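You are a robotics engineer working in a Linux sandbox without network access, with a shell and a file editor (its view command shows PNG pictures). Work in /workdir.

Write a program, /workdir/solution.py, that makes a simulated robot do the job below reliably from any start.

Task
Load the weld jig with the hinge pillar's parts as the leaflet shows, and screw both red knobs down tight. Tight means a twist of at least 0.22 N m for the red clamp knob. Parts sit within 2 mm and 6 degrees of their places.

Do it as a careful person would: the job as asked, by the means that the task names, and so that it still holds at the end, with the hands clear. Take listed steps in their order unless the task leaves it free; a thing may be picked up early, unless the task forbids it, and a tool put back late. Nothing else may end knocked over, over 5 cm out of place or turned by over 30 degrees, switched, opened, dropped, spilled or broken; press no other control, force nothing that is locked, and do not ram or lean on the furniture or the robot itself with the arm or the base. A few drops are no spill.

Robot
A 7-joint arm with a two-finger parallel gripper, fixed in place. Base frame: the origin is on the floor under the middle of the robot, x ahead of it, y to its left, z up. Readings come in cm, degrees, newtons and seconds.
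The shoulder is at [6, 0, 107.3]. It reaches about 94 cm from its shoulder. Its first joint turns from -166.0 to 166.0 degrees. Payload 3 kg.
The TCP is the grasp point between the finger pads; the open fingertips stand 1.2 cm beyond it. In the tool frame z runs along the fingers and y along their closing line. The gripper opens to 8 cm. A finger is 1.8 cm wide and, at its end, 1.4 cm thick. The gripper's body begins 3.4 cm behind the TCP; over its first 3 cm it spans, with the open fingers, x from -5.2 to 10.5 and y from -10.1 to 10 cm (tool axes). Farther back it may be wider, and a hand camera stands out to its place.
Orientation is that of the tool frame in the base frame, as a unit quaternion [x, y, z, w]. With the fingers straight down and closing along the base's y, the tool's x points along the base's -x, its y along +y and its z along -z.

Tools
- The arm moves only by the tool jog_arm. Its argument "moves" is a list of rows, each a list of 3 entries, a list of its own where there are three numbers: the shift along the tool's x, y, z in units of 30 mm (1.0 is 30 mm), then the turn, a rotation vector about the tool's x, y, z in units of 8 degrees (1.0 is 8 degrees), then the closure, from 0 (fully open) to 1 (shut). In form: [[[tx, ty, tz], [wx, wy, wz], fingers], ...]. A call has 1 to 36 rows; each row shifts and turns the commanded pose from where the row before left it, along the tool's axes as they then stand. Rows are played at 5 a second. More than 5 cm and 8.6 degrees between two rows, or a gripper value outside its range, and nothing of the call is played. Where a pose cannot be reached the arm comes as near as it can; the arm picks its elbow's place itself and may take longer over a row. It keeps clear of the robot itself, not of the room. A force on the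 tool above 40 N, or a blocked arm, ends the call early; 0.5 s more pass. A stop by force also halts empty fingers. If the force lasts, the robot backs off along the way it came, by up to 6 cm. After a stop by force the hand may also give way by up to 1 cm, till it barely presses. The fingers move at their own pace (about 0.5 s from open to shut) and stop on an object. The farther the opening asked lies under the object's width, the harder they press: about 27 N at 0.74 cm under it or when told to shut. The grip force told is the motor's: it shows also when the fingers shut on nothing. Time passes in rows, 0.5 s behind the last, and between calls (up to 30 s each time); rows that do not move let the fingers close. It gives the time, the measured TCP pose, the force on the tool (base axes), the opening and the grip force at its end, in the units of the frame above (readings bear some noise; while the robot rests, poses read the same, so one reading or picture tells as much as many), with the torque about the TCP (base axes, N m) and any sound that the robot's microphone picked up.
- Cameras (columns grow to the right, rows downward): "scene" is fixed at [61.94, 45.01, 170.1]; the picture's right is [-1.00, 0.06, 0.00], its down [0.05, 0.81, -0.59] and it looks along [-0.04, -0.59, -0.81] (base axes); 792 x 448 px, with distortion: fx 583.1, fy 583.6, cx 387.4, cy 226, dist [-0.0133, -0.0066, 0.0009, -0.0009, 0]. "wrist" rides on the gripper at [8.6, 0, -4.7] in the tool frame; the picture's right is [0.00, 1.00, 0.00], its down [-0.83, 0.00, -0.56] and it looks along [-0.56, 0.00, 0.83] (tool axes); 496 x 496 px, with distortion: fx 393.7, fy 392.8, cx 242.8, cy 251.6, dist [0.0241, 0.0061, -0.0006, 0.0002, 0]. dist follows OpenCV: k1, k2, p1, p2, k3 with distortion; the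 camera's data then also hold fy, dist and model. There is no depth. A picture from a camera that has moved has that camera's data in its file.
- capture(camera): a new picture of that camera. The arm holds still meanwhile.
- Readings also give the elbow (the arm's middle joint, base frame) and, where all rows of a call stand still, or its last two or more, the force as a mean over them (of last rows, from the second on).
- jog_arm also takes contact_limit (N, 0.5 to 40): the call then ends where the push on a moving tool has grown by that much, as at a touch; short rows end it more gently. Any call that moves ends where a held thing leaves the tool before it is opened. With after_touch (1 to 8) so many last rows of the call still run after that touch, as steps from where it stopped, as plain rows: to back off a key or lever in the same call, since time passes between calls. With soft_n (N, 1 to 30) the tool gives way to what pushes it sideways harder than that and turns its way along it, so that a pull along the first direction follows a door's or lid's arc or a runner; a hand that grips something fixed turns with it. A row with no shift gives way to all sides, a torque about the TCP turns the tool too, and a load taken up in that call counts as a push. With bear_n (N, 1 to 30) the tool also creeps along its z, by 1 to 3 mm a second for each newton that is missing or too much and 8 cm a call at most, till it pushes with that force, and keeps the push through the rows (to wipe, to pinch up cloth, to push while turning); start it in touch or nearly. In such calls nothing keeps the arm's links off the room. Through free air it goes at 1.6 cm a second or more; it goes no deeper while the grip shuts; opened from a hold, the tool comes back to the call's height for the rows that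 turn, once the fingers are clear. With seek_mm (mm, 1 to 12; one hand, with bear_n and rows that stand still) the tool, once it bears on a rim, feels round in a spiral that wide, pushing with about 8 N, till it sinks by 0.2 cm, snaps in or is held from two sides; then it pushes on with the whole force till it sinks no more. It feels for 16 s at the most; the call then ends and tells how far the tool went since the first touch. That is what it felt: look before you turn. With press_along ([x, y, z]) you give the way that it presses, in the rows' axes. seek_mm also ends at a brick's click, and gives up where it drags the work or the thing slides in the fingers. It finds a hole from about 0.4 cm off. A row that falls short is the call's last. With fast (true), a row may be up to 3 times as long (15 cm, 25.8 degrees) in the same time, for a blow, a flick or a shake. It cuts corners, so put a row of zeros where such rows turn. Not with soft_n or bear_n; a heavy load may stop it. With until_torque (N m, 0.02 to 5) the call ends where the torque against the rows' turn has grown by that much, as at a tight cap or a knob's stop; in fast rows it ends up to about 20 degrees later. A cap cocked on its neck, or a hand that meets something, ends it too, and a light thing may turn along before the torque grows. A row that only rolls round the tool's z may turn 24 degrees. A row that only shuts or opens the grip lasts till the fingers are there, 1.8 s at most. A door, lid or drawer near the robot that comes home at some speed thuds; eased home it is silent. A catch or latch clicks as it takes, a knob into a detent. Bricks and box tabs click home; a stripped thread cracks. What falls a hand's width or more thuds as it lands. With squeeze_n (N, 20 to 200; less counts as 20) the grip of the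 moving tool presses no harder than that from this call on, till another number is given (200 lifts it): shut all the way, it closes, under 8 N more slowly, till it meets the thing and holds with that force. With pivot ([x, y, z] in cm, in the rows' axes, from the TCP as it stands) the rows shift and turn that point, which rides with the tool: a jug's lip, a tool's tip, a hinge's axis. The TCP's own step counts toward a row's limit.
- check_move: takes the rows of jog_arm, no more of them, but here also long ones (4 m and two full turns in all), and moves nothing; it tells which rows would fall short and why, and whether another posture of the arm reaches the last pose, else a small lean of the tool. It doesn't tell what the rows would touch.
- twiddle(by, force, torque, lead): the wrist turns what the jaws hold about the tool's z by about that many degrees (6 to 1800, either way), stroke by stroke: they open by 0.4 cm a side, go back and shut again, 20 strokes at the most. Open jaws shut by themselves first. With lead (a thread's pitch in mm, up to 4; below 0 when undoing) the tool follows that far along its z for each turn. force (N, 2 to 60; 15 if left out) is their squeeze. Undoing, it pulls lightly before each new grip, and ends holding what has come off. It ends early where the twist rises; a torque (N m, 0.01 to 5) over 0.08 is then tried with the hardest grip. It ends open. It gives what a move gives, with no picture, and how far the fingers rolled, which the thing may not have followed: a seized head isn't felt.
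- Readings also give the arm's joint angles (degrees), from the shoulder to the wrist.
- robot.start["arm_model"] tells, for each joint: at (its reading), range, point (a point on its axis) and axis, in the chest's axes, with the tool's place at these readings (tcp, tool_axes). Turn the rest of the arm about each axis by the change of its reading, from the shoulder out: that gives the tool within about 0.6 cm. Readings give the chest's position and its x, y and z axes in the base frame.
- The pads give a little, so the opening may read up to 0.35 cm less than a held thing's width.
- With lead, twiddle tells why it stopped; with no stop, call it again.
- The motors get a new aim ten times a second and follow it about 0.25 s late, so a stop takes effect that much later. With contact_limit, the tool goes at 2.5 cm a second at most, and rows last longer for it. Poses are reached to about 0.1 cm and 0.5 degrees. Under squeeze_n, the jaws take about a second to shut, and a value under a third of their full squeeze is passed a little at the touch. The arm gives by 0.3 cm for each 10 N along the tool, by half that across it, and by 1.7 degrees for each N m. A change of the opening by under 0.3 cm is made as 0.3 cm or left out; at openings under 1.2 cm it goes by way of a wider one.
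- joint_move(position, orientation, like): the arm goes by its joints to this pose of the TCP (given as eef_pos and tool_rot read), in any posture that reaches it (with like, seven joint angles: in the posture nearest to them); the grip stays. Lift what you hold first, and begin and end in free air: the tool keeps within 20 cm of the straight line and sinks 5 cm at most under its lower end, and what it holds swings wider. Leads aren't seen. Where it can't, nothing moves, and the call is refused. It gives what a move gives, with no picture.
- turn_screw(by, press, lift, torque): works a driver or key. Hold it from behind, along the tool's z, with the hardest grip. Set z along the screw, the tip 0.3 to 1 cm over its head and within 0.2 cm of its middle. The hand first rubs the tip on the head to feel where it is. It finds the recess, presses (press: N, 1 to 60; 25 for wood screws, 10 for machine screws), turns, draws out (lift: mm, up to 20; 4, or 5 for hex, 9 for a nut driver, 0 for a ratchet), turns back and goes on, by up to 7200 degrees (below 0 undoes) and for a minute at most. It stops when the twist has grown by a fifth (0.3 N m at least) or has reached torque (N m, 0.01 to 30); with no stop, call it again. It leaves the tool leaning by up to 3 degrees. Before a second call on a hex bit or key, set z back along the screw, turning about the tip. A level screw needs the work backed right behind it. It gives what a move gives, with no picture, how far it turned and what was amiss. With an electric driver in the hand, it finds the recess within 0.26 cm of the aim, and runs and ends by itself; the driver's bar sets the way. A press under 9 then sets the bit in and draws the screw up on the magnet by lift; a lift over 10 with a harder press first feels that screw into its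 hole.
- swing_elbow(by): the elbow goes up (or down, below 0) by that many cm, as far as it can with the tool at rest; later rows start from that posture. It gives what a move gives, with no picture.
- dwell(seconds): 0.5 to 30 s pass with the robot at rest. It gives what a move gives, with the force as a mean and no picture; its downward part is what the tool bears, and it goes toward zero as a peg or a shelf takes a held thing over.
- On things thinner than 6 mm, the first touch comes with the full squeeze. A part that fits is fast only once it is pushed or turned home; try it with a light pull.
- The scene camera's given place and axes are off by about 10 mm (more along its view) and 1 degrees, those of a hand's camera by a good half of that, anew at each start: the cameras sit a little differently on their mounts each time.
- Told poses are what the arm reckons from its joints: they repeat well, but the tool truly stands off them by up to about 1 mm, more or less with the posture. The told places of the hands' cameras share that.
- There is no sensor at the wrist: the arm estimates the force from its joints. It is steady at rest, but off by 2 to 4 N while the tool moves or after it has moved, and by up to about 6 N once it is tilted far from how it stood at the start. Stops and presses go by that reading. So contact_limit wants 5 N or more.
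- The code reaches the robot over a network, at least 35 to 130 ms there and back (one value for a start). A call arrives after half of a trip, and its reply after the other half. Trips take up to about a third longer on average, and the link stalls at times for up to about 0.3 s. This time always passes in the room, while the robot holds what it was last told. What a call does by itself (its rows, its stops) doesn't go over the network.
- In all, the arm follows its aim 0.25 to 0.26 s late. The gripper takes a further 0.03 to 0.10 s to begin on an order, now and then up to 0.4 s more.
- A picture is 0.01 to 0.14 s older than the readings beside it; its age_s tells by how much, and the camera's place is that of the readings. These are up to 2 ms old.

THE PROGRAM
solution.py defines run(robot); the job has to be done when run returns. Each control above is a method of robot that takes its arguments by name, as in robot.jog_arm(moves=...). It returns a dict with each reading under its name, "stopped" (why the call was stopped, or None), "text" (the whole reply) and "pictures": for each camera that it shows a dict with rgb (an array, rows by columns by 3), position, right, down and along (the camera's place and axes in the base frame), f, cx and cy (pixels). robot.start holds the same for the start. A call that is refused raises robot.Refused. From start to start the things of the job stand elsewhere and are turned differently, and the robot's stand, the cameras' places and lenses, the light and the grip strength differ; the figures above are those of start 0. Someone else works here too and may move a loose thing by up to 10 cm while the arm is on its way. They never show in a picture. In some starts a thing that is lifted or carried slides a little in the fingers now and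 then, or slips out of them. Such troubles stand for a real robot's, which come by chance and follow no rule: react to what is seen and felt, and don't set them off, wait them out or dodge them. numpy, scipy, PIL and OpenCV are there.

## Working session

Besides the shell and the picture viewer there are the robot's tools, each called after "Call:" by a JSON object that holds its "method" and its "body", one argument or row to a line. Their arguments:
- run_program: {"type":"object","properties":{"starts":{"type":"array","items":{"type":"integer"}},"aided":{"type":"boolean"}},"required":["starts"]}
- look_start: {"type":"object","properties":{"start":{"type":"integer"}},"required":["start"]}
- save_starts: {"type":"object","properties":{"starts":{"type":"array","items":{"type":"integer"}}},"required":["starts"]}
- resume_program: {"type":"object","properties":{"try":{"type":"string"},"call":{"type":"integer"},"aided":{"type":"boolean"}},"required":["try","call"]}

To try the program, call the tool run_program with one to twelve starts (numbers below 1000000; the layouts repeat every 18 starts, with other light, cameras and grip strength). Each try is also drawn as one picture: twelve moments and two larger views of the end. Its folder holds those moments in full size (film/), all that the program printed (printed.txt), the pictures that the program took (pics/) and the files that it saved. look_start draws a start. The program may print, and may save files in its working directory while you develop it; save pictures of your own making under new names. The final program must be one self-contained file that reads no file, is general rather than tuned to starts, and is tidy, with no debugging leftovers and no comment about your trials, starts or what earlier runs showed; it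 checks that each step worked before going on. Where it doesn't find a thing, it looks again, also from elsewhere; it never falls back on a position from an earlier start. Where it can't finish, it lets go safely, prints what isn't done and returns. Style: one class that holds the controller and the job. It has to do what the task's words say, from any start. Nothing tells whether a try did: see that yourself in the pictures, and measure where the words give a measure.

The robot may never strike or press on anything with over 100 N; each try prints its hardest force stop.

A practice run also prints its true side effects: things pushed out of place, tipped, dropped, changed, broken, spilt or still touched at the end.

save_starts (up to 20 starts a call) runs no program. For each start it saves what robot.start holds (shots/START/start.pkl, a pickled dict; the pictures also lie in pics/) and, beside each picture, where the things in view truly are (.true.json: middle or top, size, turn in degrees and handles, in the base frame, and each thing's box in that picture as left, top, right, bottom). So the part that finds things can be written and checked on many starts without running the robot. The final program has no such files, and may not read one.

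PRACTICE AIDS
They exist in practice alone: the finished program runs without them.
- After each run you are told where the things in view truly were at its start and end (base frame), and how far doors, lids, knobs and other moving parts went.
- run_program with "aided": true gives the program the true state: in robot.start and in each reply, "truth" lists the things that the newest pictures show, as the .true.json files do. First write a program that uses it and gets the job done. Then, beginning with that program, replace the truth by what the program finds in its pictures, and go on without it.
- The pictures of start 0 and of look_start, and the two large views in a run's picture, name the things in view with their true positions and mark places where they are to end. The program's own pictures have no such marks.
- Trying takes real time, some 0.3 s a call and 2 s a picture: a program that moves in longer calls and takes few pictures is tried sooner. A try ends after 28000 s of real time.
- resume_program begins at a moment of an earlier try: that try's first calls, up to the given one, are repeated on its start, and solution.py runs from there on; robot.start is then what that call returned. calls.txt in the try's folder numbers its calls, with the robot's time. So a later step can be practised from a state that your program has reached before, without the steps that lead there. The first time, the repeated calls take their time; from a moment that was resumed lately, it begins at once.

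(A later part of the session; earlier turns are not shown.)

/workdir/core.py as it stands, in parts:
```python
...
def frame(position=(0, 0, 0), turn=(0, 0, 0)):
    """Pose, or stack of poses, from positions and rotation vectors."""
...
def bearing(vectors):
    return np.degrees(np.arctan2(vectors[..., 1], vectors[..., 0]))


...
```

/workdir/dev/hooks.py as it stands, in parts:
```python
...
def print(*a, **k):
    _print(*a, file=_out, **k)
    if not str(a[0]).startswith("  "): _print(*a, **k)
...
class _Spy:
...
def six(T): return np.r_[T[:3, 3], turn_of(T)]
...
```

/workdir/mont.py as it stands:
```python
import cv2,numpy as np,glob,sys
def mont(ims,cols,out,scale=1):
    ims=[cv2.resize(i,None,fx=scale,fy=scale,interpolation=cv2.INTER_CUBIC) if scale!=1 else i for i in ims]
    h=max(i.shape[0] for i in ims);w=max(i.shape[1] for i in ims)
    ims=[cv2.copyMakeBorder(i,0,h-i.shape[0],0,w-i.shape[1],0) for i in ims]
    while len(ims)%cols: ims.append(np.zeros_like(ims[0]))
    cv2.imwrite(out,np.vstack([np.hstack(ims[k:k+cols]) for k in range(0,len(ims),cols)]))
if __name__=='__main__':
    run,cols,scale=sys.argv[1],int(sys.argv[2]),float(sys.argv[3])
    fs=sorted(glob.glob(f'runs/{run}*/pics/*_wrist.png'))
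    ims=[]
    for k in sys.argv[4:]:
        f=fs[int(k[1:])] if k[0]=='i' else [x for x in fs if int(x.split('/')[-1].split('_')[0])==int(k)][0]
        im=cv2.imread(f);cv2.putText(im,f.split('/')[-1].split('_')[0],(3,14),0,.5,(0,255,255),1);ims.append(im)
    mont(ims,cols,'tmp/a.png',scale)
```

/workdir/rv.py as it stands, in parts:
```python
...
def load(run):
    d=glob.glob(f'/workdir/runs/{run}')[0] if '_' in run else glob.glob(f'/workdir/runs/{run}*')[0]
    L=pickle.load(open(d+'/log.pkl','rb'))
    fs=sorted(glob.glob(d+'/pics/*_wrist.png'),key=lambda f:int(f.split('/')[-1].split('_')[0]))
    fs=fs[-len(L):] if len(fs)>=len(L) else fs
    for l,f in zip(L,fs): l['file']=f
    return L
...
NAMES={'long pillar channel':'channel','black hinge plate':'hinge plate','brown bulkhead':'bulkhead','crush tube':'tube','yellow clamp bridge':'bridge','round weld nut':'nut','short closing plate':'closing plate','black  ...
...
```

```bash
cd /workdir; cat src/e_plan.py src/f_job.py; cat build.sh dev/hooks.py dev/full.py
```

```text
    # ---------------------------------------------------------------- choosing a grasp

    def grasps(self, kind, grip):
        """Tool poses on a pair of faces, in the part's frame, and what each costs in firmness."""
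        axis, middle, length, height, _ = grip
        faces = frame(middle) @ spin(90.0 * (axis == "x"))
        along, upward, pitch, flip = grid(steps(min(length, 3) + 0.5, 0.5 if length > 1 else 0.2),
                                          steps(height + 1.05, 0.15), np.arange(-180, 180, 7.5),
                                          (0, 180) if MODELS[kind].folds == 1 else [0]).T
        tools = frame(np.c_[along, 0 * along, upward]) @ spin(flip) @ frame(turn=(180, 0, 0))
        tools = tools @ frame(turn=np.outer(pitch, (0, 1, 0)))
        pad = grid(steps(0.8, 0.2), [0], np.arange(-0.5, 1.11, 0.2))
        spots = np.abs(carry(tools, pad))
        touch = np.clip(0.5 + (length - spots[..., 0]) / 0.2, 0, 1) * np.clip(0.5 + (height - spots[..., 2]) / 0.2, 0, 1)
        area = touch.sum(1)
        centres = touch @ pad / np.maximum(area, 1e-6)[:, None]
        tools = faces @ tools
        lever = dot(carry(tools, centres[:, None])[:, 0] - MODELS[kind].body.mean(0), faces[:3, 0])
        cost = 4 * (1 - area / area.max()) ** 2 + 0.8 * norm(centres - (0, 0, 0.3), axis=1) ** 2
        cost += 1.5 * centres[:, 0] ** 2 + (1.5 if kind == "channel" else 0.08) * lever ** 2
        firm = area > 0.35 * area.max()
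        return tools[firm], cost[firm]

    @staticmethod
    def tightness(room):
        return np.where(room < 0.1, np.inf, 8 * np.maximum(0, 0.35 - room) ** 2 + 0.8 * np.maximum(0, 0.6 - room) ** 2)

    def stances(self, poses, tools, boxes, cloud, lean=55):
        """The ways to have the tool at each grasp of a part that may lie at any of some poses."""
        stances = poses[:, None] @ tools
        cost = np.full(stances.shape[:2], np.inf)
        usable = (stances[..., 2, 2] < -np.cos(np.radians(lean))) & (self.headroom(stances, boxes) > 0.1)
        chosen = stances[usable]
        heading, tilt = self.unfold(chosen)[:, 3], norm(self.unfold(chosen)[:, 4:], axis=1)
        cost[usable] = (self.strain(chosen) + tilt / 60 + (tilt / 60) ** 2 + np.abs(heading - 180) / 300
                        + self.tightness(self.headroom(chosen, boxes) + 0.15))
        near = norm(cloud[:, None, :2] - np.unique(poses[:, :2, 3].round(), axis=0), axis=2).min(1) < 30
        return SimpleNamespace(poses=stances, cost=cost, boxes=boxes, cloud=cloud[near], room=np.full(cost.shape, 0.6))

    def cheapest(self, cost, sides):
        """The grasp, and its stance on each side, with the least cost. The room around a stance is
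        only measured once it leads; the point that comes nearest is then held against all the others."""
        for _ in range(400):
            totals = [side.cost + self.tightness(side.room) for side in sides]
            total = cost + sum(each.min(0) for each in totals)
            best = total.argmin()
            if not np.isfinite(total[best]):
                break
            choice, settled = [each[:, best].argmin() for each in totals], True
            for side, each, stance in zip(sides, totals, choice):
                apart = self.distances(side.poses[stance, best], side.boxes, side.cloud)
                if apart.min(initial=np.inf) < side.room[stance, best] - 0.02:
                    live = np.isfinite(each + total)
                    nearest = self.distances(side.poses[live], side.boxes, side.cloud[[apart.argmin()]])[:, 0]
                    side.room[live] = np.minimum(side.room[live], nearest)
                    settled = False
            if settled:
                return total[best], best, choice
        return None

    def plan(self, thing, goals, lean=55):
        """Best way to take a thing and to set it down at one of the goal poses, or None."""
        model, plans = MODELS[thing.kind], []
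        turns = spin(np.arange(model.folds) * 360 / model.folds)
        starts, ends = thing.pose @ turns, (goals[:, None] @ turns).reshape(-1, 4, 4)
        cloud = self.obstacles(without=thing)
        for grip in GRIPS[thing.kind]:
            tools, cost = self.grasps(thing.kind, grip)
            width, spread = grip[4], thing.kind == "channel"
            take, release = (2.6, 3.4) if spread else (max(width + 1.2, 1.5), max(width + 0.7, 1.3))
            sides = [self.stances(starts, tools, self.hand(width, take), cloud),
                     self.stances(raised(ends, 0.1), tools, self.hand(width, release), cloud, lean)]
            across = np.abs(dot(model.surface - grip[1], tools[0, :3, 1]))
            beside = across < width / 2 + 1.2 if spread else across > width / 2 + 0.05
            for boxes, points in ((self.hand(take, take if spread else width)[:len(FINGER)], model.surface[beside]),
                                  (PALM, model.surface)):
                sides.append(SimpleNamespace(poses=tools[None], cost=np.zeros((1, len(tools))), boxes=boxes,
                                             cloud=points, room=np.full((1, len(tools)), 0.6)))
            found = self.cheapest(cost, sides)
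            if found:
                total, best, choice = found
                plans.append(SimpleNamespace(cost=total, start=starts[choice[0]], end=ends[choice[1]],
                                             goal=choice[1] // model.folds, part=inv(tools[best]),
                                             width=width, take=take, release=release,
                                             rooms=[side.room[stance, best] for side, stance in zip(sides, choice)]))
        return min(plans, key=lambda plan: plan.cost, default=None)

    def seat_pose(self, seat):
        return self.jig.pose @ frame(seat[:3], seat[3] * UP)

    # ---------------------------------------------------------------- handling a part

    def check_hold(self):
        """Measures how the held part lies in the fingers; tells whether it is still there."""
        view = self.look()
        pose, share = self.locate(view, self.held, self.held.pose, (0.3, 0.1, 0.3, 2, 4, 2), view.tool)
        if share < 0.4:
            return False
        self.held.pose, self.grasp.part = pose, inv(view.tool) @ pose
        return True

    def let_go(self):
        """Frees the held part and draws the hand back from it."""
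        self.set_fingers(self.grasp.release)
        thing, self.held = self.held, None
        self.glide(raised(self.tool, 3), 0.6)
        return thing

    def pick(self, thing, plan):
        """Looks at a part from close by, grips it as planned and lifts it."""
        self.set_fingers(plan.take)
        if not self.travel(raised(plan.start @ inv(plan.part) @ frame((0, 0, -4)), 4)):
            return False
        pose, share = self.locate(self.look(), thing, plan.start, (0.5, 0.5, 0, 0, 0, 4))
        if share < 0.45:
            self.things.remove(thing)
            return False
        thing.pose = pose
        grip = pose @ inv(plan.part)
        if not self.glide(raised(grip, 4)):
            self.settle(raised(grip, 4), 0.1)
        if not self.feel(raised(grip, 0.8)):
            self.glide(raised(self.tool, 5))
            return False
        self.settle(raised(grip, 0.8), 0.06)
        self.feel(grip, 0.25)
        self.set_fingers(5.6 if thing.kind == "channel" else 0)
        self.held, self.grasp = thing, plan
        plan.part = inv(self.tool) @ pose
        plan.part[1, 3] = (inv(grip) @ pose)[1, 3]
        self.glide(raised(self.tool, 3), 0.6)
        if self.check_hold():
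            return True
        self.things.remove(self.let_go())
        return False

    def insert(self, seat):
        """Carries the held part over its seat and lowers it onto the pins."""
        kind, end = self.held.kind, self.grasp.end
        hover = max(ENTRY[kind] + 1, 6.2 - seat[2])
        if not self.travel(raised(end, hover) @ inv(self.grasp.part)) or not self.check_hold():
            return False
        above = raised(end, ENTRY[kind] + 0.35) @ inv(self.grasp.part)
        self.feel(above)
        self.settle(above)
        self.feel(raised(end, ENTRY[kind] - 0.9) @ inv(self.grasp.part), 0.2)
        if kind == "knob":
            self.state = self.robot.twiddle(by=1800, lead=1.25, torque=0.3)
            self.state = self.robot.twiddle(by=1800, lead=1.25, torque=0.3)
        else:
            self.feel(raised(end, 0.1) @ inv(self.grasp.part), 0.35)
            self.check_hold()
        thing = self.let_go()
        self.glide(raised(self.tool @ frame((0, 0, -2)), 2))
        thing.pose, share = self.locate(self.look(), thing, end, (0.2, 0.2, 0.2, 2, 2, 3))
        thing.seat = seat
        return True

    def load(self, kind):
        for _ in range(len(SEATS[kind]) + 2):
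            seats = [seat for seat in SEATS[kind] if all(thing.seat != seat or thing.kind != kind for thing in self.things)]
            if not seats:
                return True
            if not self.loose(kind):
                return False
            thing = max(self.loose(kind), key=lambda thing: thing.share)
            plan = self.plan(thing, np.array([self.seat_pose(seat) for seat in seats]), 1 if kind == "knob" else 55)
            if not plan:
                return False
            if self.pick(thing, plan):
                if not self.insert(seats[plan.goal]):
                    return False
        return False

    def run(self):
        self.find_jig()
        self.find_leaflet()
        self.calibrate()
        self.survey([(x, 2) for x in (-46, -23, 0, 23, 46)])
        for kind in SEATS:
            if not self.load(kind):
                print("Not done:", kind)
                return


def run(robot):
    JigLoader(robot).run()
#!/bin/bash
# build.sh [devfile]: core.py = the program; solution.py = core (+ practice hooks)
cd /workdir; cat src/[a-z]_*.py > core.py
if [ -n "$1" ]; then cat core.py dev/hooks.py "$1" > solution.py; else cp core.py solution.py; fi
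python3 -m py_compile solution.py


# ======== practice hooks ========
import pickle, time
np.set_printoptions(precision=3, suppress=True, linewidth=200)
LOG = []
_out = open("verbose.txt", "w", buffering=1)
_print = print
def print(*a, **k):
    _print(*a, file=_out, **k)
    if not str(a[0]).startswith("  "): _print(*a, **k)
_look = JigLoader.look
class _Spy:
    def __init__(s, robot): s.r = robot; s.start = robot.start; s.Refused = robot.Refused; s.n = 0; s.truth = robot.start.get('truth'); s.verbose = True
    def __getattr__(s, name):
        def call(**kw):
            out = getattr(s.r, name)(**kw); s.n += 1
            if name == 'capture':
                s.pic = out['pictures']['wrist']; s.truth = out.get('truth')
            elif s.verbose:
                extra = [x for x in out['text'].split('\n') if x.split(':')[0] not in ('time_s','eef_pos','tool_rot','force','moment','finger_gap','finger_force','joint angles','elbow','chest position','chest axes') and not x.startswith('joints allow')]
                k = {a: (len(b) if a == 'moves' else b) for a, b in kw.items()}
                if 'eef_pos' in out:
                    print(f"  #{s.n} {name} {k} t{out['time_s']} p{out['eef_pos']} F{out['force']} gap {out['finger_gap']} {out['finger_force']} q{[round(x) for x in out['joint angles']]}", out['stopped'] or '', extra or '')
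                else: print(f"  #{s.n} {name} {k}", out['text'])
            return out
        return call
def look(self):
    import sys
    v = _look(self)
    f = sys._getframe(1); names = []
    while f and len(names) < 3: names.append(f.f_code.co_name); f = f.f_back
    pic = {k: x for k, x in self.robot.pic.items() if k != 'rgb'}
    v.n = self.robot.n
    LOG.append(dict(n=self.robot.n, tag=names, pic=pic, state={k: x for k, x in self.state.items() if k not in ('pictures', 'truth', 'text')}, truth=self.robot.truth, mount=self.mount.copy(), bench=self.bench, camera=self.camera,
                    things=[dict(kind=t.kind, pose=t.pose.copy(), seat=t.seat is not None, held=t is self.held) for t in self.things], part=None if not self.held else self.grasp.part.copy()))
    print(f'  #{self.robot.n} look', names[:2])
    pickle.dump(LOG, open('log.pkl', 'wb'))
    return v
JigLoader.look = look
def six(T): return np.r_[T[:3, 3], turn_of(T)]
def _wrap(name, show):
    f = getattr(JigLoader, name)
    def g(self, *a, **k):
        t = time.process_time(); r = f(self, *a, **k)
        print(show(self, r, *a, **k), f'[{time.process_time() - t:.1f}s]')
        return r
    setattr(JigLoader, name, g)
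def _truth(j, kind, pose):
    names = {'long pillar channel':'channel','black hinge plate':'hinge plate','brown bulkhead':'bulkhead','crush tube':'tube','yellow clamp bridge':'bridge','round weld nut':'nut','short closing plate':'closing plate','black saddle bracket':'saddle','red clamp knob':'knob'}
    t = j.robot.truth or []
    if isinstance(t, dict): t = t.get('things') or []
    c = carry(pose, MODELS[kind].middle[None])[0]
    t = [x for x in t if names.get(x['name']) == kind]
    if not t: return ''
    x = min(t, key=lambda x: norm(np.array(x['centre']) - c))
    return f"truth-est {np.round(np.array(x['centre']) - c, 2)} yaw {(x['yaw'] - bearing(pose[:3, 0]) + 90) % 180 - 90:.1f} tilt {x.get('tilt')}"
def _loc(j, r, view, thing, pose, spread, basis=None, **k):
    b = frame(pose[:3, 3]) if basis is None else basis
    d = inv(b) @ r[0] @ inv(pose) @ b; d[:3, 3] = (r[0] - pose)[:3, 3] @ b[:3, :3]
    LOG[-1].setdefault('fits', []).append(dict(kind=thing.kind, pose=r[0], share=r[1], prior=pose)); pickle.dump(LOG, open('log.pkl', 'wb'))
    return f"  locate {thing.kind} share {r[1]:.2f} moved {six(d).round(2)} jig-frame {six(inv(j.jig.pose) @ r[0]).round(2) if j.jig else ''} {_truth(j, thing.kind, r[0])}"
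_wrap('locate', _loc)
_wrap('plan', lambda j, p, th, *a, **k: f"  plan {th.kind} r {norm((th.pose[:3,3]-j.shoulder)[:2]):.1f} " + (f"cost {p.cost:.2f} tcp {inv(p.part)[:3,3].round(2)} pick {j.unfold(p.start@inv(p.part))[3:].round()} put {j.unfold(p.end@inv(p.part))[3:].round()} {np.round(p.rooms,2)}" if p else 'NONE'))
_wrap('settle', lambda j, r, goal, *a, **k: f"  settled {six(inv(goal) @ j.tool).round(2)}")
_wrap('feel', lambda j, r, goal, *a, **k: f"  felt {r} {six(inv(goal) @ j.tool).round(2)}")
_wrap('calibrate', lambda j, r: f"  calibrated {r} jig {six(j.jig.pose)} mount {six(j.mount)} bias {j.bias} cam {j.camera[:3,3]}")
_wrap('survey', lambda j, r, *a, **k: f"  survey {[(t.kind, round(t.share, 2)) for t in j.things if t.seat is None and t.kind in SEATS]}")
_wrap('pick', lambda j, r, th, *a: f"{'  ' if r else ''}pick {th.kind} {r} #{j.robot.n}")
_wrap('insert', lambda j, r, *a: f"{'  ' if r else ''}insert {a[0]} {r} #{j.robot.n}")
def run(robot):
    j = JigLoader(_Spy(robot)); j.run()
    print('end', j.robot.n, 'calls', len(LOG), 'pics', round(time.process_time()), 's cpu')
```

```bash
cd /workdir; cat rv.py t_plan.py t_det.py; ls runs; ls runs/010*; cat runs/010*/printed.txt | head -60; tail -30 runs/010*/verbose.txt | cut -c1-330
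```

```text
"""offline replay helpers"""
import pickle,cv2,numpy as np,glob,sys,json,importlib
import core
from core import *
from mont import mont
np.set_printoptions(precision=3, suppress=True, linewidth=200)
def six(T): return np.r_[T[:3, 3], turn_of(T)]
class R: pass
def load(run):
    d=glob.glob(f'/workdir/runs/{run}')[0] if '_' in run else glob.glob(f'/workdir/runs/{run}*')[0]
    L=pickle.load(open(d+'/log.pkl','rb'))
    fs=sorted(glob.glob(d+'/pics/*_wrist.png'),key=lambda f:int(f.split('/')[-1].split('_')[0]))
    fs=fs[-len(L):] if len(fs)>=len(L) else fs
    for l,f in zip(L,fs): l['file']=f
    return L
def job(l):
    r=R();r.start=pickle.load(open('/workdir/shots/13/start.pkl','rb'))
    j=JigLoader(r);j.camera=l['camera'];j.mount=l['mount'].copy();j.bench=l['bench'];j.state=l['state']
    j.things=[SimpleNamespace(kind=t['kind'],pose=t['pose'].copy(),seat=t['pose'] if t['seat'] else None,held=t['held']) for t in l['things']]
    j.jig=j.things[0] if j.things else None
    return j
def view(j,l):
    pic=dict(l['pic'],rgb=cv2.imread(l['file'])[...,::-1].copy());j.state=l['state']
    j.robot.capture=lambda camera:{'pictures':{'wrist':pic}}
    v=j.look();v.n=l['n'];return v
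def draw(j,v,things,scale=1,gamma=.8,label=None):
    im=np.clip(v.image[...,::-1],0,255);im=(255*(im/255.)**gamma).astype('u1');im=cv2.resize(im,None,fx=scale,fy=scale,interpolation=cv2.INTER_CUBIC)
    for t in things:
        P,_=j.outline(v,t,t.pose)
        for q in (j.project(v,P,t.pose)+.5)*scale-.5: cv2.circle(im,(int(q[0]*16),int(q[1]*16)),12,(255,0,255),-1,cv2.LINE_AA,4)
    cv2.putText(im,label or str(v.n),(3,14),0,.5,(0,255,255),1)
    return im
NAMES={'long pillar channel':'channel','black hinge plate':'hinge plate','brown bulkhead':'bulkhead','crush tube':'tube','yellow clamp bridge':'bridge','round weld nut':'nut','short closing plate':'closing plate','black saddle bracket':'saddle','red clamp knob':'knob'}
def truths(l,bench):
    t=l['truth'] or []
    if isinstance(t,dict): t=t.get('things') or sum([x if isinstance(x,list) else x.get('things',[]) for x in t.values()],[])
    out=[]
    for x in t:
        if x['name'] in NAMES:
            k=NAMES[x['name']];p=frame(x['centre'],x['yaw']*UP)@frame(-MODELS[k].middle*[1,1,0]);p[2,3]=x['foot_top_z'][0]-74+bench
            out.append(SimpleNamespace(kind=k,pose=p,seat=None,raw=x))
    return out
if __name__=='__main__':
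    # rv.py RUN cols scale [call numbers]  (overlay of the believed things)
    L=load(sys.argv[1]);ns=[int(a) for a in sys.argv[4:]];ims=[]
    for i,l in enumerate(L):
        if ns and l['n'] not in ns: continue
        j=job(l);v=view(j,l);ims.append(draw(j,v,j.things,float(sys.argv[3]),label=f"{l['n']} {l['tag'][0]}"))
    mont(ims,int(sys.argv[2]),'/workdir/tmp/a.png')
from rv import *
import time
for s in sys.argv[1:]:
    L=load(s)
    j=job(L[-1]);j.things=j.things[:1];V=[view(j,l) for l in L[-12:]]
    around = j.project(V[1], grid(steps(16, 0.5), (-8.5, -8, 8, 8.5), [0]), j.jig.pose)
    j.tint = [np.median(j.sample(layer, around)) for layer in (V[1].red, V[1].blue)]
    j.look_at=lambda *a,**k:V[0]
    t=time.time();j.find_leaflet();j.detect_all(V[-5:]);print(s,len(j.things),time.time()-t)
    for kind,seats in SEATS.items():
        seats=list(seats)
        for th in j.loose(kind):
            t=time.time();p=j.plan(th,np.array([j.seat_pose(x) for x in seats]))
            r=norm((th.pose[:3,3]-j.shoulder)[:2]).round(1)
            if p:
                G=inv(p.part);print(kind,r,'cost',p.cost.round(2),'tcp',G[:3,3].round(2),'pick',j.unfold(p.start@G)[3:].round(),'put',j.unfold(p.end@G)[3:].round(),np.round(p.rooms,2),round(time.time()-t,1))
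            else: print(kind,r,'NONE',round(time.time()-t,1))
            th.seat=seats.pop(p.goal if p else 0);th.pose=j.seat_pose(th.seat)
from rv import *
import time
ims=[]
for s in sys.argv[1:]:
    L=load(s)
    j=job(L[-1]);j.things=j.things[:1];V=[view(j,l) for l in L[-12:]]
    around = j.project(V[1], grid(steps(16, 0.5), (-8.5, -8, 8, 8.5), [0]), j.jig.pose)
    j.tint = [np.median(j.sample(layer, around)) for layer in (V[1].red, V[1].blue)]
    j.look_at=lambda *a,**k:V[0]
    t=time.time();j.find_leaflet();print(s,j.tint,'leaflet',six(inv(j.jig.pose)@j.things[-1].pose),time.time()-t)
    t=time.time();j.detect_all(V[-5:]);print(time.time()-t,[(t.kind,round(t.share,2)) for t in j.things[2:]])
    ims+=[draw(j,v,j.things,.66) for v in V[:1]+V[-5:]]
mont(ims,6,'tmp/a.png')
002_start1
003_start0
004_start0
006_start13
007_start13
008_start13
009_start0
009_start10
009_start3
010_start13
calls.txt
film
film.png
log.pkl
pics
printed.txt
solution.py
verbose.txt
pick knob False #428 [0.0s]
pick knob False #429 [0.0s]
pick knob False #430 [0.0s]
Not done: knob
end 430 calls 92 pics 47 s cpu
  #415 look ['check_hold', 'insert']
  locate knob share 0.66 moved [ 0.01 -0.01 -0.01  0.18 -0.23  0.  ] jig-frame [ -5.89  -0.04   9.68   0.28  -0.25 -75.08] truth-est [-0.13  0.01  0.16] yaw 60.1 tilt 1 [0.2s]
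  #416 jog_arm {'moves': 2, 'contact_limit': 7} t572.8 p[54.5, 12.64, 85.15] F[0.2, 0.2, -1.5] gap 3.28 30.0 q[14, 15, 1, 137, 0, 29, -1]  
  felt True [ 0.02 -0.09 -0.05  0.02 -0.33 -0.36] [0.0s]
  #417 jog_arm {'moves': 1} t573.6 p[54.49, 12.85, 85.14] F[0.1, 0.0, -1.7] gap 3.28 30.2 q[14, 15, 1, 136, 0, 30, 0]  
  #418 jog_arm {'moves': 1} t574.4 p[54.51, 12.68, 85.04] F[-0.5, -0.3, -1.4] gap 3.28 30.1 q[14, 15, 1, 137, 0, 29, 0]  
  #419 jog_arm {'moves': 1} t575.2 p[54.41, 12.76, 85.14] F[-0.1, -0.3, -1.9] gap 3.28 29.8 q[14, 15, 1, 137, 0, 29, 0]  
  #420 jog_arm {'moves': 1} t576.0 p[54.53, 12.68, 85.11] F[0.3, 0.0, -1.5] gap 3.28 30.1 q[14, 15, 1, 136, 0, 30, 0]  
  settled [-0.02 -0.06 -0.02 -0.07  0.35  0.11] [0.0s]
  #421 jog_arm {'moves': 7, 'contact_limit': 7} t577.3 p[54.57, 12.77, 84.58] F[0.0, 0.1, 0.2] gap 3.28 30.1 q[14, 16, 1, 136, 0, 30, 0] stopped in row 4: the force on the tool changed by as much as was asked; the commanded pose now lies on the row's line, as far along as the tool got ["stopped in row 4: the force on the tool ch
  felt False [-0.07  0.02 -0.74 -0.07  0.35  0.11] [0.0s]
  #422 twiddle {'by': 1800, 'lead': 1.25, 'torque': 0.3} t641.7 p[54.55, 12.78, 84.23] F[0.3, 0.0, -1.2] gap 5.1 0.0 q[61, 23, -44, 135, 31, 33, 119]  ['mean force: [0.17, -0.04, -1.4]', 'fingers rolled: 1040.0', 'strokes: 7']
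  #423 twiddle {'by': 1800, 'lead': 1.25, 'torque': 0.3} t705.2 p[54.47, 12.73, 84.02] F[0.4, 0.3, -2.1] gap 5.1 0.1 q[62, 24, -44, 135, 32, 33, 119]  ['mean force: [0.69, 0.6, -1.86]', 'fingers rolled: 900.0', 'strokes: 6']
  #424 jog_arm {'moves': 1} t706.1 p[54.47, 12.72, 84.02] F[0.5, 0.3, -2.0] gap 4.1 0.1 q[62, 24, -44, 135, 32, 33, 119]  ['mean force: [0.46, 0.14, -1.98]']
  #425 jog_arm {'moves': 5} t707.7 p[54.52, 12.72, 87.05] F[-1.2, -0.5, -3.4] gap 4.1 0.1 q[72, 22, -56, 135, 32, 37, 119]  
  #426 jog_arm {'moves': 2} t708.7 p[54.51, 12.76, 90.99] F[0.2, -0.2, -1.9] gap 4.1 0.0 q[86, 22, -71, 134, 32, 43, 119]  
  #427 look ['insert', 'g']
  locate knob share 0.80 moved [-0.08 -0.08  0.01 -0.33  0.06 -0.  ] jig-frame [ -5.72  -0.08   7.91   0.16  -0.32 -75.  ] truth-est [0.11 0.18 0.23] yaw -86.0 tilt 0 [0.1s]
  insert (-5.8, 0, 7.9, 0) True #427 [0.7s]
  plan knob r 69.7 cost 0.03 tcp [0.   0.   1.95] pick [187.  -0.  -0.] put [179.  -0.  -0.] [0.6 0.6 0.6 0.6] [0.7s]
  #428 jog_arm {'moves': 1} t710.5 p[54.54, 12.74, 91.02] F[0.2, -0.3, -1.7] gap 4.6 0.0 q[86, 22, -71, 134, 32, 44, 119]  ['mean force: [0.35, -0.31, -1.85]']
pick knob False #428 [0.0s]
  plan knob r 69.7 cost 0.03 tcp [0.   0.   1.95] pick [187.  -0.  -0.] put [179.  -0.  -0.] [0.6 0.6 0.6 0.6] [0.6s]
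  #429 jog_arm {'moves': 1} t711.9 p[54.54, 12.74, 91.02] F[0.4, -0.4, -1.8] gap 4.6 0.1 q[86, 22, -71, 134, 32, 44, 119]  ['mean force: [0.34, -0.37, -1.72]']
pick knob False #429 [0.0s]
  plan knob r 69.7 cost 0.03 tcp [0.   0.   1.95] pick [187.  -0.  -0.] put [179.  -0.  -0.] [0.6 0.6 0.6 0.6] [0.7s]
  #430 jog_arm {'moves': 1} t713.4 p[54.54, 12.74, 91.02] F[0.4, -0.3, -1.6] gap 4.6 0.0 q[86, 22, -71, 134, 32, 44, 119]  ['mean force: [0.32, -0.35, -1.71]']
pick knob False #430 [0.0s]
Not done: knob
end 430 calls 92 pics 47 s cpu
```

View /workdir/start0/pics/000_scene.png

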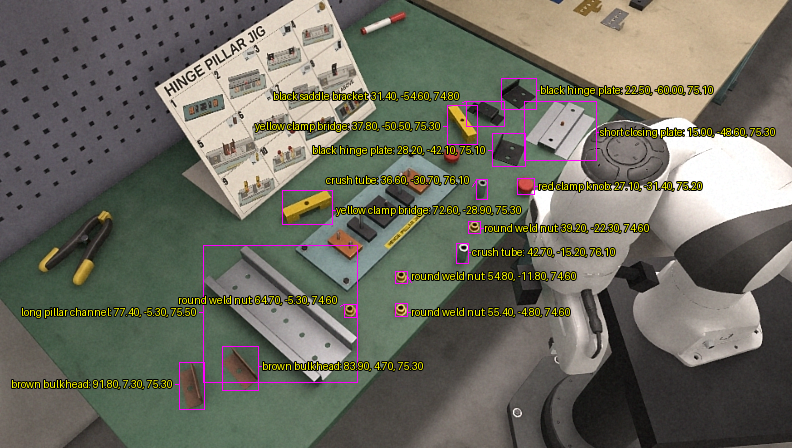

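```bash
cd /workdir; cat > dev/knob.py <<'EOF'
def run(robot):
    r = _Spy(robot)
    for i in range(4):
        s = r.twiddle(by=1800, lead=1.25, torque=0.3)
        print(s['text'])
        print({k: v for k, v in s.items() if k not in ('text', 'truth', 'pictures')})
EOF
./build.sh dev/knob.py; sed -n 418,428p runs/010_start13/calls.txt | cut -c1-200
```

```text
418 574.4 s jog_arm
419 575.2 s jog_arm
420 576.0 s jog_arm
421 577.3 s jog_arm
422 641.7 s twiddle
423 705.2 s twiddle
424 706.1 s jog_arm
425 707.7 s jog_arm
426 708.7 s jog_arm
427 708.8 s capture
428 710.5 s jog_arm
```

Call:
{"method": "resume_program", "body": {
  "try": "010_start13",
  "call": 423,
  "aided": true
}}

```text
start 13: the program ran to its end; ended at 776 s after 4 calls; force stops 0; side effects: none; picture: runs/011_start13/film.png
truly, at the start (base frame, cm): long pillar channel middle [50.1, 38.3, 75.5], turned 1.0 degrees; black hinge plate middle [38.9, -19.0, 75.1], turned -13.0 degrees; brown bulkhead middle [52.8, 53.5, 75.3], turned 72.0 degrees; crush tube middle [66.4, -17.0, 76.1], turned -21.0 degrees; yellow clamp bridge middle [68.3, 18.5, 75.3], turned 62.0 degrees; black hinge plate middle [56.1, -45.6, 75.1], turned 170.0 degrees; brown bulkhead middle [40.4, 48.5, 75.3], turned -45.0 degrees; crush tube middle [45.8, 16.1, 76.1], turned -150.0 degrees; yellow clamp bridge middle [67.7, -0.8, 75.3], turned 141.0 degrees; round weld nut middle [42.6, 9.4, 74.6], turned 32.0 degrees; round weld nut middle [47.4, 29.7, 74.6], turned 179.0 degrees; round weld nut middle [38.7, -5.8, 74.6], turned 140.0 degrees; round weld nut middle [52.6, -13.5, 74.6], turned 95.0 degrees; short closing plate middle [53.7, -25.3, 75.3], turned 21.0 degrees; black saddle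 bracket middle [44.2, -44.5, 74.8], turned 90.0 degrees; red clamp knob middle [40.7, -29.5, 75.2], turned 15.0 degrees
truly, at the end (base frame, cm): long pillar channel middle [54.5, 7.0, 77.7], turned 90.0 degrees; black hinge plate middle [54.5, 17.8, 77.5], turned 90.0 degrees; crush tube middle [54.5, 1.2, 78.4], turned 54.0 degrees; yellow clamp bridge middle [54.5, 1.1, 80.6], turned 90.0 degrees; black hinge plate middle [54.5, -3.9, 77.5], turned -90.0 degrees; yellow clamp bridge middle [54.5, 12.7, 80.6], turned 90.0 degrees; round weld nut middle [52.9, 17.6, 77.3], turned 2.0 degrees; round weld nut middle [52.9, -3.6, 77.3], turned 149.0 degrees; round weld nut middle [56.1, 17.6, 77.3], turned -176.0 degrees; round weld nut middle [56.1, -3.6, 77.3], turned 94.0 degrees; short closing plate middle [54.5, 6.9, 80.4], turned 90.0 degrees; black saddle bracket middle [54.5, 6.9, 80.1], turned -90.0 degrees; red clamp knob middle [54.5, 12.8, 83.1], turned 47.0 degrees; red clamp knob middle [70.5, -26.4, 75.2], turned 12.0 degrees; leaflet middle [86.9, 8.8, 87.3], turned -85.0 degrees
e asked for', 'time_s': 752.5, 'eef_pos': [54.56, 12.79, 83.97], 'tool_rot': [-0.36, 0.933, 0.002, -0.005], 'force': [0.0, 0.9, -1.8], 'mean force': [-0.15, 1.0, -1.73], 'moment': [-0.18, 0.02, 0.13], 'finger_gap': 5.1, 'finger_force': 0.0, 'joint angles': [23.6, 16.7, -8.3, 136.5, 5.4, 27.7, -31.3], 'elbow': [22.0, 5.68, 135.19], 'chest position': [0.02, 0.0, 107.29], 'chest axes': [[1.0, 0.0, 0.0], [0.0, 1.0, 0.0], [0.0, 0.0, 1.0]], 'fingers rolled': 1.0, 'strokes': 2}
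time_s: 764.4
eef_pos: [54.56, 12.79, 83.97]
tool_rot: [-0.32, 0.947, 0.0, -0.005]
force: [-1.2, 1.2, -1.4]
mean force: [-1.28, 1.28, -1.4]
moment: [-0.17, -0.12, -0.1]
finger_gap: 5.1
finger_force: 0.1
joint angles: [24.2, 16.7, -8.8, 136.5, 5.4, 27.6, -26.4]
elbow: [21.9, 5.81, 135.2]
chest position: [0.02, 0.0, 107.29]
chest axes: [[1.0, 0.0, 0.0], [0.0, 1.0, 0.0], [0.0, 0.0, 1.0]]
fingers rolled: 1.0
strokes: 2
stopped: the twist at the wrist rose to the torque asked for
{'stopped': 'the twist at the wrist rose to the torque asked for', 'time_s': 764.4, 'eef_pos': [54.56, 12.79, 83.97], 'tool_rot': [-0.32, 0.947, 0.0, -0.005], 'force': [-1.2, 1.2, -1.4], 'mean force': [-1.28, 1.28, -1.4], 'moment': [-0.17, -0.12, -0.1], 'finger_gap': 5.1, 'finger_force': 0.1, 'joint angles': [24.2, 16.7, -8.8, 136.5, 5.4, 27.6, -26.4], 'elbow': [21.9, 5.81, 135.2], 'chest position': [0.02, 0.0, 107.29], 'chest axes': [[1.0, 0.0, 0.0], [0.0, 1.0, 0.0], [0.0, 0.0, 1.0]], 'fingers rolled': 1.0, 'strokes': 2}
time_s: 776.2
eef_pos: [54.57, 12.79, 83.97]
tool_rot: [-0.306, 0.952, -0.001, -0.004]
force: [-0.4, 0.2, -0.2]
mean force: [-0.36, 0.21, -0.17]
moment: [-0.09, 0.29, 0.06]
finger_gap: 5.1
finger_force: 0.0
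joint angles: [24.2, 16.7, -8.8, 136.5, 5.3, 27.6, -24.6]
elbow: [21.9, 5.81, 135.2]
chest position: [0.02, 0.0, 107.29]
chest axes: [[1.0, 0.0, 0.0], [0.0, 1.0, 0.0], [0.0, 0.0, 1.0]]
fingers rolled: 1.0
strokes: 2
stopped: the twist at the wrist rose to the torque asked for
{'stopped': 'the twist at the wrist rose to the torque asked for', 'time_s': 776.2, 'eef_pos': [54.57, 12.79, 83.97], 'tool_rot': [-0.306, 0.952, -0.001, -0.004], 'force': [-0.4, 0.2, -0.2], 'mean force': [-0.36, 0.21, -0.17], 'moment': [-0.09, 0.29, 0.06], 'finger_gap': 5.1, 'finger_force': 0.0, 'joint angles': [24.2, 16.7, -8.8, 136.5, 5.3, 27.6, -24.6], 'elbow': [21.9, 5.81, 135.2], 'chest position': [0.02, 0.0, 107.29], 'chest axes': [[1.0, 0.0, 0.0], [0.0, 1.0, 0.0], [0.0, 0.0, 1.0]], 'fingers rolled': 1.0, 'strokes': 2}
```

```bash
cd /workdir; grep '#' runs/011_start13/verbose.txt | cut -c1-330; ls runs/011_start13; grep -v '^{' runs/011_start13/printed.txt | head -30
```

```text
  #1 twiddle {'by': 1800, 'lead': 1.25, 'torque': 0.3} t739.9 p[54.54, 12.79, 83.97] F[-1.0, 0.1, -1.2] gap 5.12 0.1 q[22, 17, -7, 136, 5, 28, -42] the twist at the wrist rose to the torque asked for ['mean force: [-0.99, 0.23, -1.14]', 'fingers rolled: 234.0', 'strokes: 4', 'stopped: the twist at the wrist rose to the torque as
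  #2 twiddle {'by': 1800, 'lead': 1.25, 'torque': 0.3} t752.5 p[54.56, 12.79, 83.97] F[0.0, 0.9, -1.8] gap 5.1 0.0 q[24, 17, -8, 136, 5, 28, -31] the twist at the wrist rose to the torque asked for ['mean force: [-0.15, 1.0, -1.73]', 'fingers rolled: 1.0', 'strokes: 2', 'stopped: the twist at the wrist rose to the torque asked f
  #3 twiddle {'by': 1800, 'lead': 1.25, 'torque': 0.3} t764.4 p[54.56, 12.79, 83.97] F[-1.2, 1.2, -1.4] gap 5.1 0.1 q[24, 17, -9, 136, 5, 28, -26] the twist at the wrist rose to the torque asked for ['mean force: [-1.28, 1.28, -1.4]', 'fingers rolled: 1.0', 'strokes: 2', 'stopped: the twist at the wrist rose to the torque asked 
  #4 twiddle {'by': 1800, 'lead': 1.25, 'torque': 0.3} t776.2 p[54.57, 12.79, 83.97] F[-0.4, 0.2, -0.2] gap 5.1 0.0 q[24, 17, -9, 136, 5, 28, -25] the twist at the wrist rose to the torque asked for ['mean force: [-0.36, 0.21, -0.17]', 'fingers rolled: 1.0', 'strokes: 2', 'stopped: the twist at the wrist rose to the torque asked
calls.txt
film
film.png
printed.txt
solution.py
verbose.txt
time_s: 739.9
eef_pos: [54.54, 12.79, 83.97]
tool_rot: [-0.449, 0.893, 0.006, -0.006]
force: [-1.0, 0.1, -1.2]
mean force: [-0.99, 0.23, -1.14]
moment: [0.07, -0.02, 0.02]
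finger_gap: 5.12
finger_force: 0.1
joint angles: [21.8, 16.7, -6.6, 136.4, 5.2, 28.0, -42.5]
elbow: [22.11, 5.41, 135.19]
chest position: [0.02, 0.0, 107.29]
chest axes: [[1.0, 0.0, 0.0], [0.0, 1.0, 0.0], [0.0, 0.0, 1.0]]
fingers rolled: 234.0
strokes: 4
stopped: the twist at the wrist rose to the torque asked for
time_s: 752.5
eef_pos: [54.56, 12.79, 83.97]
tool_rot: [-0.36, 0.933, 0.002, -0.005]
force: [0.0, 0.9, -1.8]
mean force: [-0.15, 1.0, -1.73]
moment: [-0.18, 0.02, 0.13]
finger_gap: 5.1
finger_force: 0.0
joint angles: [23.6, 16.7, -8.3, 136.5, 5.4, 27.7, -31.3]
elbow: [22.0, 5.68, 135.19]
chest position: [0.02, 0.0, 107.29]
chest axes: [[1.0, 0.0, 0.0], [0.0, 1.0, 0.0], [0.0, 0.0, 1.0]]
fingers rolled: 1.0
strokes: 2
stopped: the twist at the wrist rose to the torque asked for
```

View /workdir/runs/011_start13/film.png

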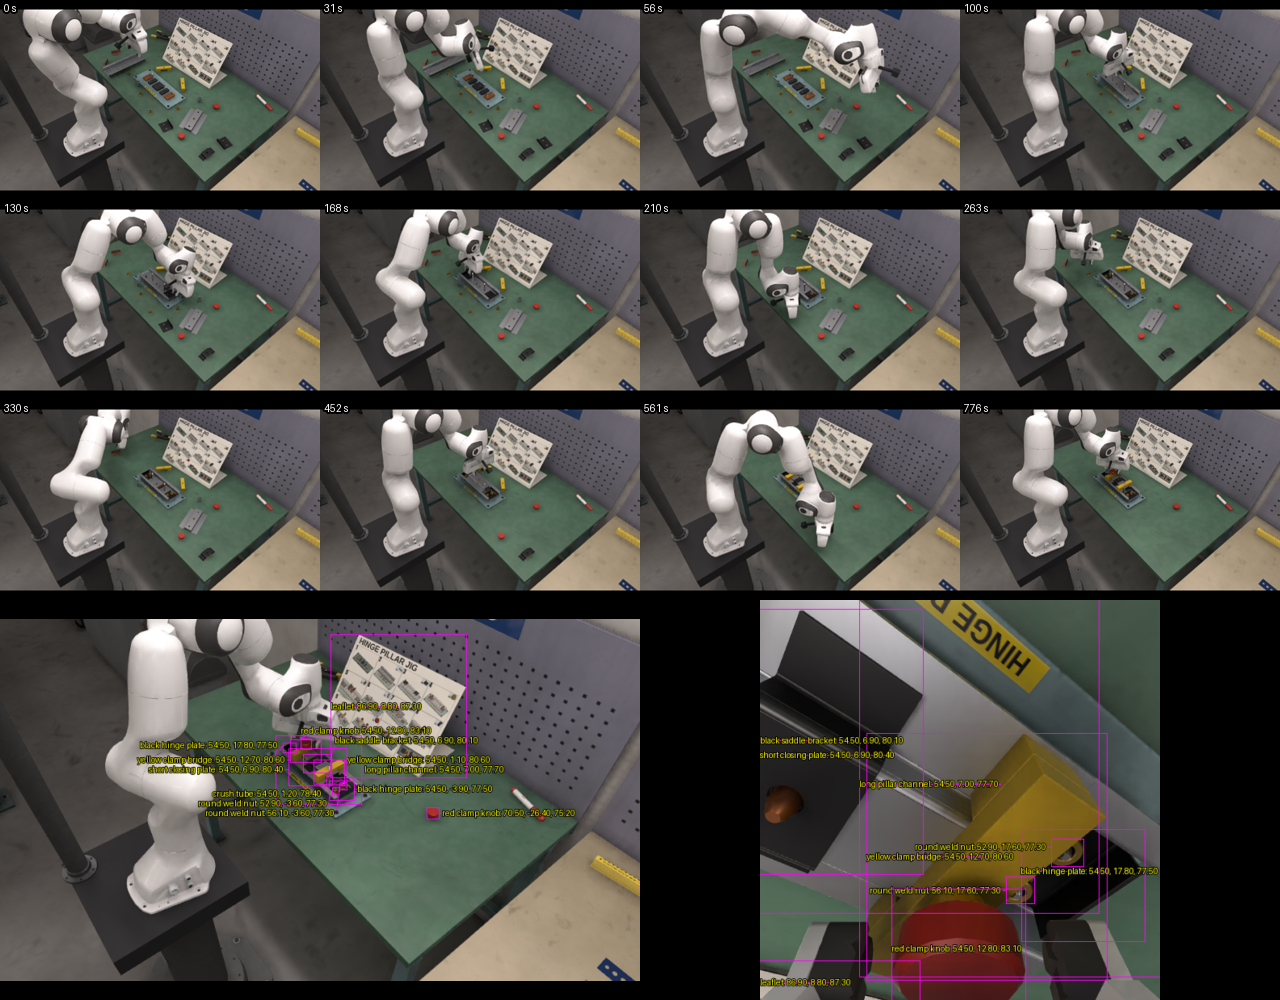

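```bash
cd /workdir; cat > dev/knob.py <<'EOF'
def run(robot):
    r = _Spy(robot)
    def tr():
        r.capture(camera='wrist')
        t = r.truth
        if isinstance(t, dict): t = t.get('things') or []
        print([(x['name'][:12], x['centre'], x['yaw']) for x in t if 'knob' in x['name'] or 'bridge' in x['name']])
    tr()
    for tq in (0.15, 0.22, 0.3, 0.3, 0.4, 0.5):
        s = r.twiddle(by=900, lead=1.25, torque=tq)
        print(tq, s['stopped'], s['fingers rolled'], s['strokes'], s['moment'], [x for x in s['text'].split('\n') if 'sound' in x or 'hear' in x])
        tr()
    s = r.jog_arm(moves=[[[0,0,0],[0,0,0],1]])
    s = r.dwell(seconds=1); print('held', s['moment'], s['joint angles'][-1])
    for i in range(8):
        s = r.jog_arm(moves=[[[0,0,0],[0,0,0.25/8],1], [[0,0,0],[0,0,0],1], [[0,0,0],[0,0,0],1]])
        print(i, s['moment'], s['joint angles'][-1], s['tool_rot'], s['stopped'])
    tr()
    s = r.jog_arm(moves=[[[0,0,0],[0,0,0],0.4]]); print(s['moment'])
    tr()
EOF
./build.sh dev/knob.py
```

```text
(no output)
```

Call:
{"method": "resume_program", "body": {
  "try": "010_start13",
  "call": 423,
  "aided": true
}}

```text
start 13: the program ran to its end; ended at 904 s after 26 calls; force stops 0; side effects: none; picture: runs/012_start13/film.png
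truly, at the start (base frame, cm): long pillar channel middle [50.1, 38.3, 75.5], turned 1.0 degrees; black hinge plate middle [38.9, -19.0, 75.1], turned -13.0 degrees; brown bulkhead middle [52.8, 53.5, 75.3], turned 72.0 degrees; crush tube middle [66.4, -17.0, 76.1], turned -21.0 degrees; yellow clamp bridge middle [68.3, 18.5, 75.3], turned 62.0 degrees; black hinge plate middle [56.1, -45.6, 75.1], turned 170.0 degrees; brown bulkhead middle [40.4, 48.5, 75.3], turned -45.0 degrees; crush tube middle [45.8, 16.1, 76.1], turned -150.0 degrees; yellow clamp bridge middle [67.7, -0.8, 75.3], turned 141.0 degrees; round weld nut middle [42.6, 9.4, 74.6], turned 32.0 degrees; round weld nut middle [47.4, 29.7, 74.6], turned 179.0 degrees; round weld nut middle [38.7, -5.8, 74.6], turned 140.0 degrees; round weld nut middle [52.6, -13.5, 74.6], turned 95.0 degrees; short closing plate middle [53.7, -25.3, 75.3], turned 21.0 degrees; black saddle bracket middle [44.2, -44.5, 74.8], turned 90.0 degrees; red clamp knob middle [40.7, -29.5, 75.2], turned 15.0 degrees
truly, at the end (base frame, cm): long pillar channel middle [54.5, 7.0, 77.7], turned 90.0 degrees; black hinge plate middle [54.5, 17.8, 77.5], turned 90.0 degrees; crush tube middle [54.5, 1.2, 78.4], turned 54.0 degrees; yellow clamp bridge middle [54.5, 1.1, 80.6], turned 90.0 degrees; black hinge plate middle [54.5, -3.9, 77.5], turned -90.0 degrees; yellow clamp bridge middle [54.5, 12.7, 80.6], turned 90.0 degrees; round weld nut middle [52.9, 17.6, 77.3], turned 2.0 degrees; round weld nut middle [52.9, -3.6, 77.3], turned 149.0 degrees; round weld nut middle [56.1, 17.6, 77.3], turned -176.0 degrees; round weld nut middle [56.1, -3.6, 77.3], turned 94.0 degrees; short closing plate middle [54.5, 6.9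, 80.4], turned 90.0 degrees; black saddle bracket middle [54.5, 6.9, 80.1], turned -90.0 degrees; red clamp knob middle [54.5, 12.8, 83.1], turned 35.0 degrees; red clamp knob middle [70.5, -26.4, 75.2], turned 12.0 degrees; leaflet middle [86.9, 8.8, 87.3], turned -85.0 degrees
0), ('red clamp kn', [70.5, -26.4, 75.2], 12.0)]
0.15 the twist at the wrist rose to the torque asked for 208.0 4 [-0.16, 0.19, -0.06] []
[('yellow clamp', [54.5, 1.1, 80.6], 90.0), ('yellow clamp', [54.5, 12.7, 80.6], 90.0), ('red clamp kn', [54.5, 12.8, 83.1], 62.0), ('red clamp kn', [70.5, -26.4, 75.2], 12.0)]
0.22 the twist at the wrist rose to the torque asked for 1.0 2 [0.05, 0.12, 0.02] []
[('yellow clamp', [54.5, 1.1, 80.6], 90.0), ('yellow clamp', [54.5, 12.7, 80.6], 90.0), ('red clamp kn', [54.5, 12.8, 83.1], 53.0), ('red clamp kn', [70.5, -26.4, 75.2], 12.0)]
0.3 the twist at the wrist rose to the torque asked for 1.0 2 [-0.13, -0.17, -0.07] []
[('yellow clamp', [54.5, 1.1, 80.6], 90.0), ('yellow clamp', [54.5, 12.7, 80.6], 90.0), ('red clamp kn', [54.5, 12.8, 83.1], 47.0), ('red clamp kn', [70.5, -26.4, 75.2], 12.0)]
0.3 the twist at the wrist rose to the torque asked for 0.0 2 [-0.08, -0.02, 0.15] []
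[('yellow clamp', [54.5, 1.1, 80.6], 90.0), ('yellow clamp', [54.5, 12.7, 80.6], 90.0), ('red clamp kn', [54.5, 12.8, 83.1], 46.0), ('red clamp kn', [70.5, -26.4, 75.2], 12.0)]
0.4 the twist at the wrist rose to the torque asked for 385.0 7 [0.16, -0.02, 0.22] []
[('yellow clamp', [54.5, 1.1, 80.6], 90.0), ('yellow clamp', [54.5, 12.7, 80.6], 90.0), ('red clamp kn', [54.5, 12.8, 83.1], 38.0), ('red clamp kn', [70.5, -26.4, 75.2], 12.0)]
0.5 None 333.0 10 [0.03, -0.02, 0.05] []
[('yellow clamp', [54.5, 1.1, 80.6], 90.0), ('yellow clamp', [54.5, 12.7, 80.6], 90.0), ('red clamp kn', [54.5, 12.8, 83.1], 35.0), ('red clamp kn', [70.5, -26.4, 75.2], 12.0)]
held [-0.26, -0.2, 0.16] 120.0
0 [0.04, -0.05, 0.07] 119.0 [0.972, 0.234, -0.001, 0.003] None
1 [-0.36, -0.27, -0.07] 119.1 [0.972, 0.234, -0.001, 0.004] None
2 [-0.23, -0.22, -0.13] 119.1 [0.972, 0.233, -0.002, 0.004] None
3 [0.22, 0.11, -0.39] 118.9 [0.972, 0.236, 0.001, 0.003] None
4 [0.22, 0.16, -0.18] 118.9 [0.972, 0.237, 0.0, 0.004] None
5 [-0.29, -0.28, -0.16] 118.7 [0.972, 0.237, -0.001, 0.004] None
6 [-0.12, -0.19, -0.22] 118.8 [0.972, 0.237, -0.001, 0.005] None
7 [0.21, 0.18, -0.29] 118.9 [0.972, 0.236, -0.001, 0.005] None
[('yellow clamp', [54.5, 1.1, 80.6], 90.0), ('yellow clamp', [54.5, 12.7, 80.6], 90.0), ('red clamp kn', [54.5, 12.8, 83.1], 35.0), ('red clamp kn', [70.5, -26.4, 75.2], 12.0)]
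[-0.01, 0.04, -0.02]
[('yellow clamp', [54.5, 1.1, 80.6], 90.0), ('yellow clamp', [54.5, 12.7, 80.6], 90.0), ('red clamp kn', [54.5, 12.8, 83.1], 35.0), ('red clamp kn', [70.5, -26.4, 75.2], 12.0)]
```

```bash
cd /workdir; cat > t_far.py <<'EOF'
from rv import *
for s in range(18):
    seen={}
    for f in glob.glob(f'shots/{s}/pics/*.true.json')+glob.glob(f'shots/{s}/*.true.json')+sum([glob.glob(f'shots/{k}/pics/*.true.json') for k in (18,28,36,46,1000,5003) if k%18==s],[]):
        t=json.load(open(f)); t=t if isinstance(t,list) else t.get('things')
        for x in t: seen[(x['name'],tuple(np.round(x['centre'][:2])))]=x
    out=[]
    n=0
    for (name,_),x in seen.items():
        if name in NAMES:
            n+=1
            d=np.array(x['centre'][:2])-(6,0);r=norm(d)
            if r>77: out.append(f"{NAMES[name]} r{r:.1f} a{(x['yaw']-bearing(d)+180)%360-180:.0f}")
    print(s,n,out)
EOF
python3 t_far.py
```

```text
0 16 ['bulkhead r86.1 a-166', 'bulkhead r78.0 a-143']
1 16 ['knob r80.7 a18']
2 16 ['bulkhead r80.6 a-7']
3 16 ['bridge r87.0 a-155', 'nut r81.6 a42', 'knob r85.5 a72']
4 16 ['bulkhead r80.5 a-86', 'bulkhead r83.9 a79']
5 16 ['bulkhead r81.6 a172', 'saddle r85.9 a-177']
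6 16 ['nut r83.7 a128']
7 16 ['bulkhead r84.4 a165', 'nut r87.3 a-99']
8 16 ['bulkhead r85.1 a156', 'bulkhead r78.6 a95']
9 16 ['bulkhead r83.1 a-45', 'knob r80.6 a110']
10 16 ['bulkhead r82.7 a52', 'bulkhead r88.4 a53', 'knob r83.7 a45']
11 16 ['hinge plate r81.0 a-129', 'bulkhead r77.4 a-34', 'nut r77.9 a22']
12 16 []
13 16 []
14 16 ['channel r79.8 a-49', 'bulkhead r80.6 a48', 'hinge plate r81.3 a-163', 'nut r79.3 a-15']
15 16 ['bulkhead r80.0 a-58', 'bridge r78.2 a89']
16 16 ['bulkhead r82.7 a49', 'knob r78.1 a125']
17 17 ['hinge plate r82.5 a67', 'bulkhead r77.8 a-67']
```

```bash
cd /workdir; cat > dev/servo.py <<'EOF'
def run(robot):
    r = robot
    def pose(s): return frame(s['eef_pos'], Rotation.from_quat(s['tool_rot']).as_rotvec(degrees=True))
    def go(d, n=1, still=0, **k):
        global C
        rows = [[(np.array(d) / 3 / n).tolist(), [0, 0, 0], 0.5]] * n + [[[0, 0, 0], [0, 0, 0], 0.5]] * still
        s = r.jog_arm(moves=rows, **k); C = C @ frame(d)
        print(d, n, still, six(inv(C) @ pose(s)).round(2), s['force'])
    global C
    C = pose(robot.start)
    go((0, 0, -6), 3)
    for i in range(3): go((0, 0, 1), 3); go((0, 0, -1), 3)
    for i in range(2): go((0, 0, 1), 5, 2); go((0, 0, -1), 5, 2)
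    for d in ((.1, 0, 0), (.1, 0, 0), (-.1, 0, 0), (-.1, 0, 0), (0, .1, 0), (0, .1, 0), (0, -.1, 0), (0, -.1, 0), (0, .03, 0), (0, .03, 0), (0, .03, 0), (0, 0, 0), (0, 0, 0)): go(d)
    for i in range(8): go((0, 0, 0.3), 2)
EOF
./build.sh dev/servo.py
```

```text
(no output)
```

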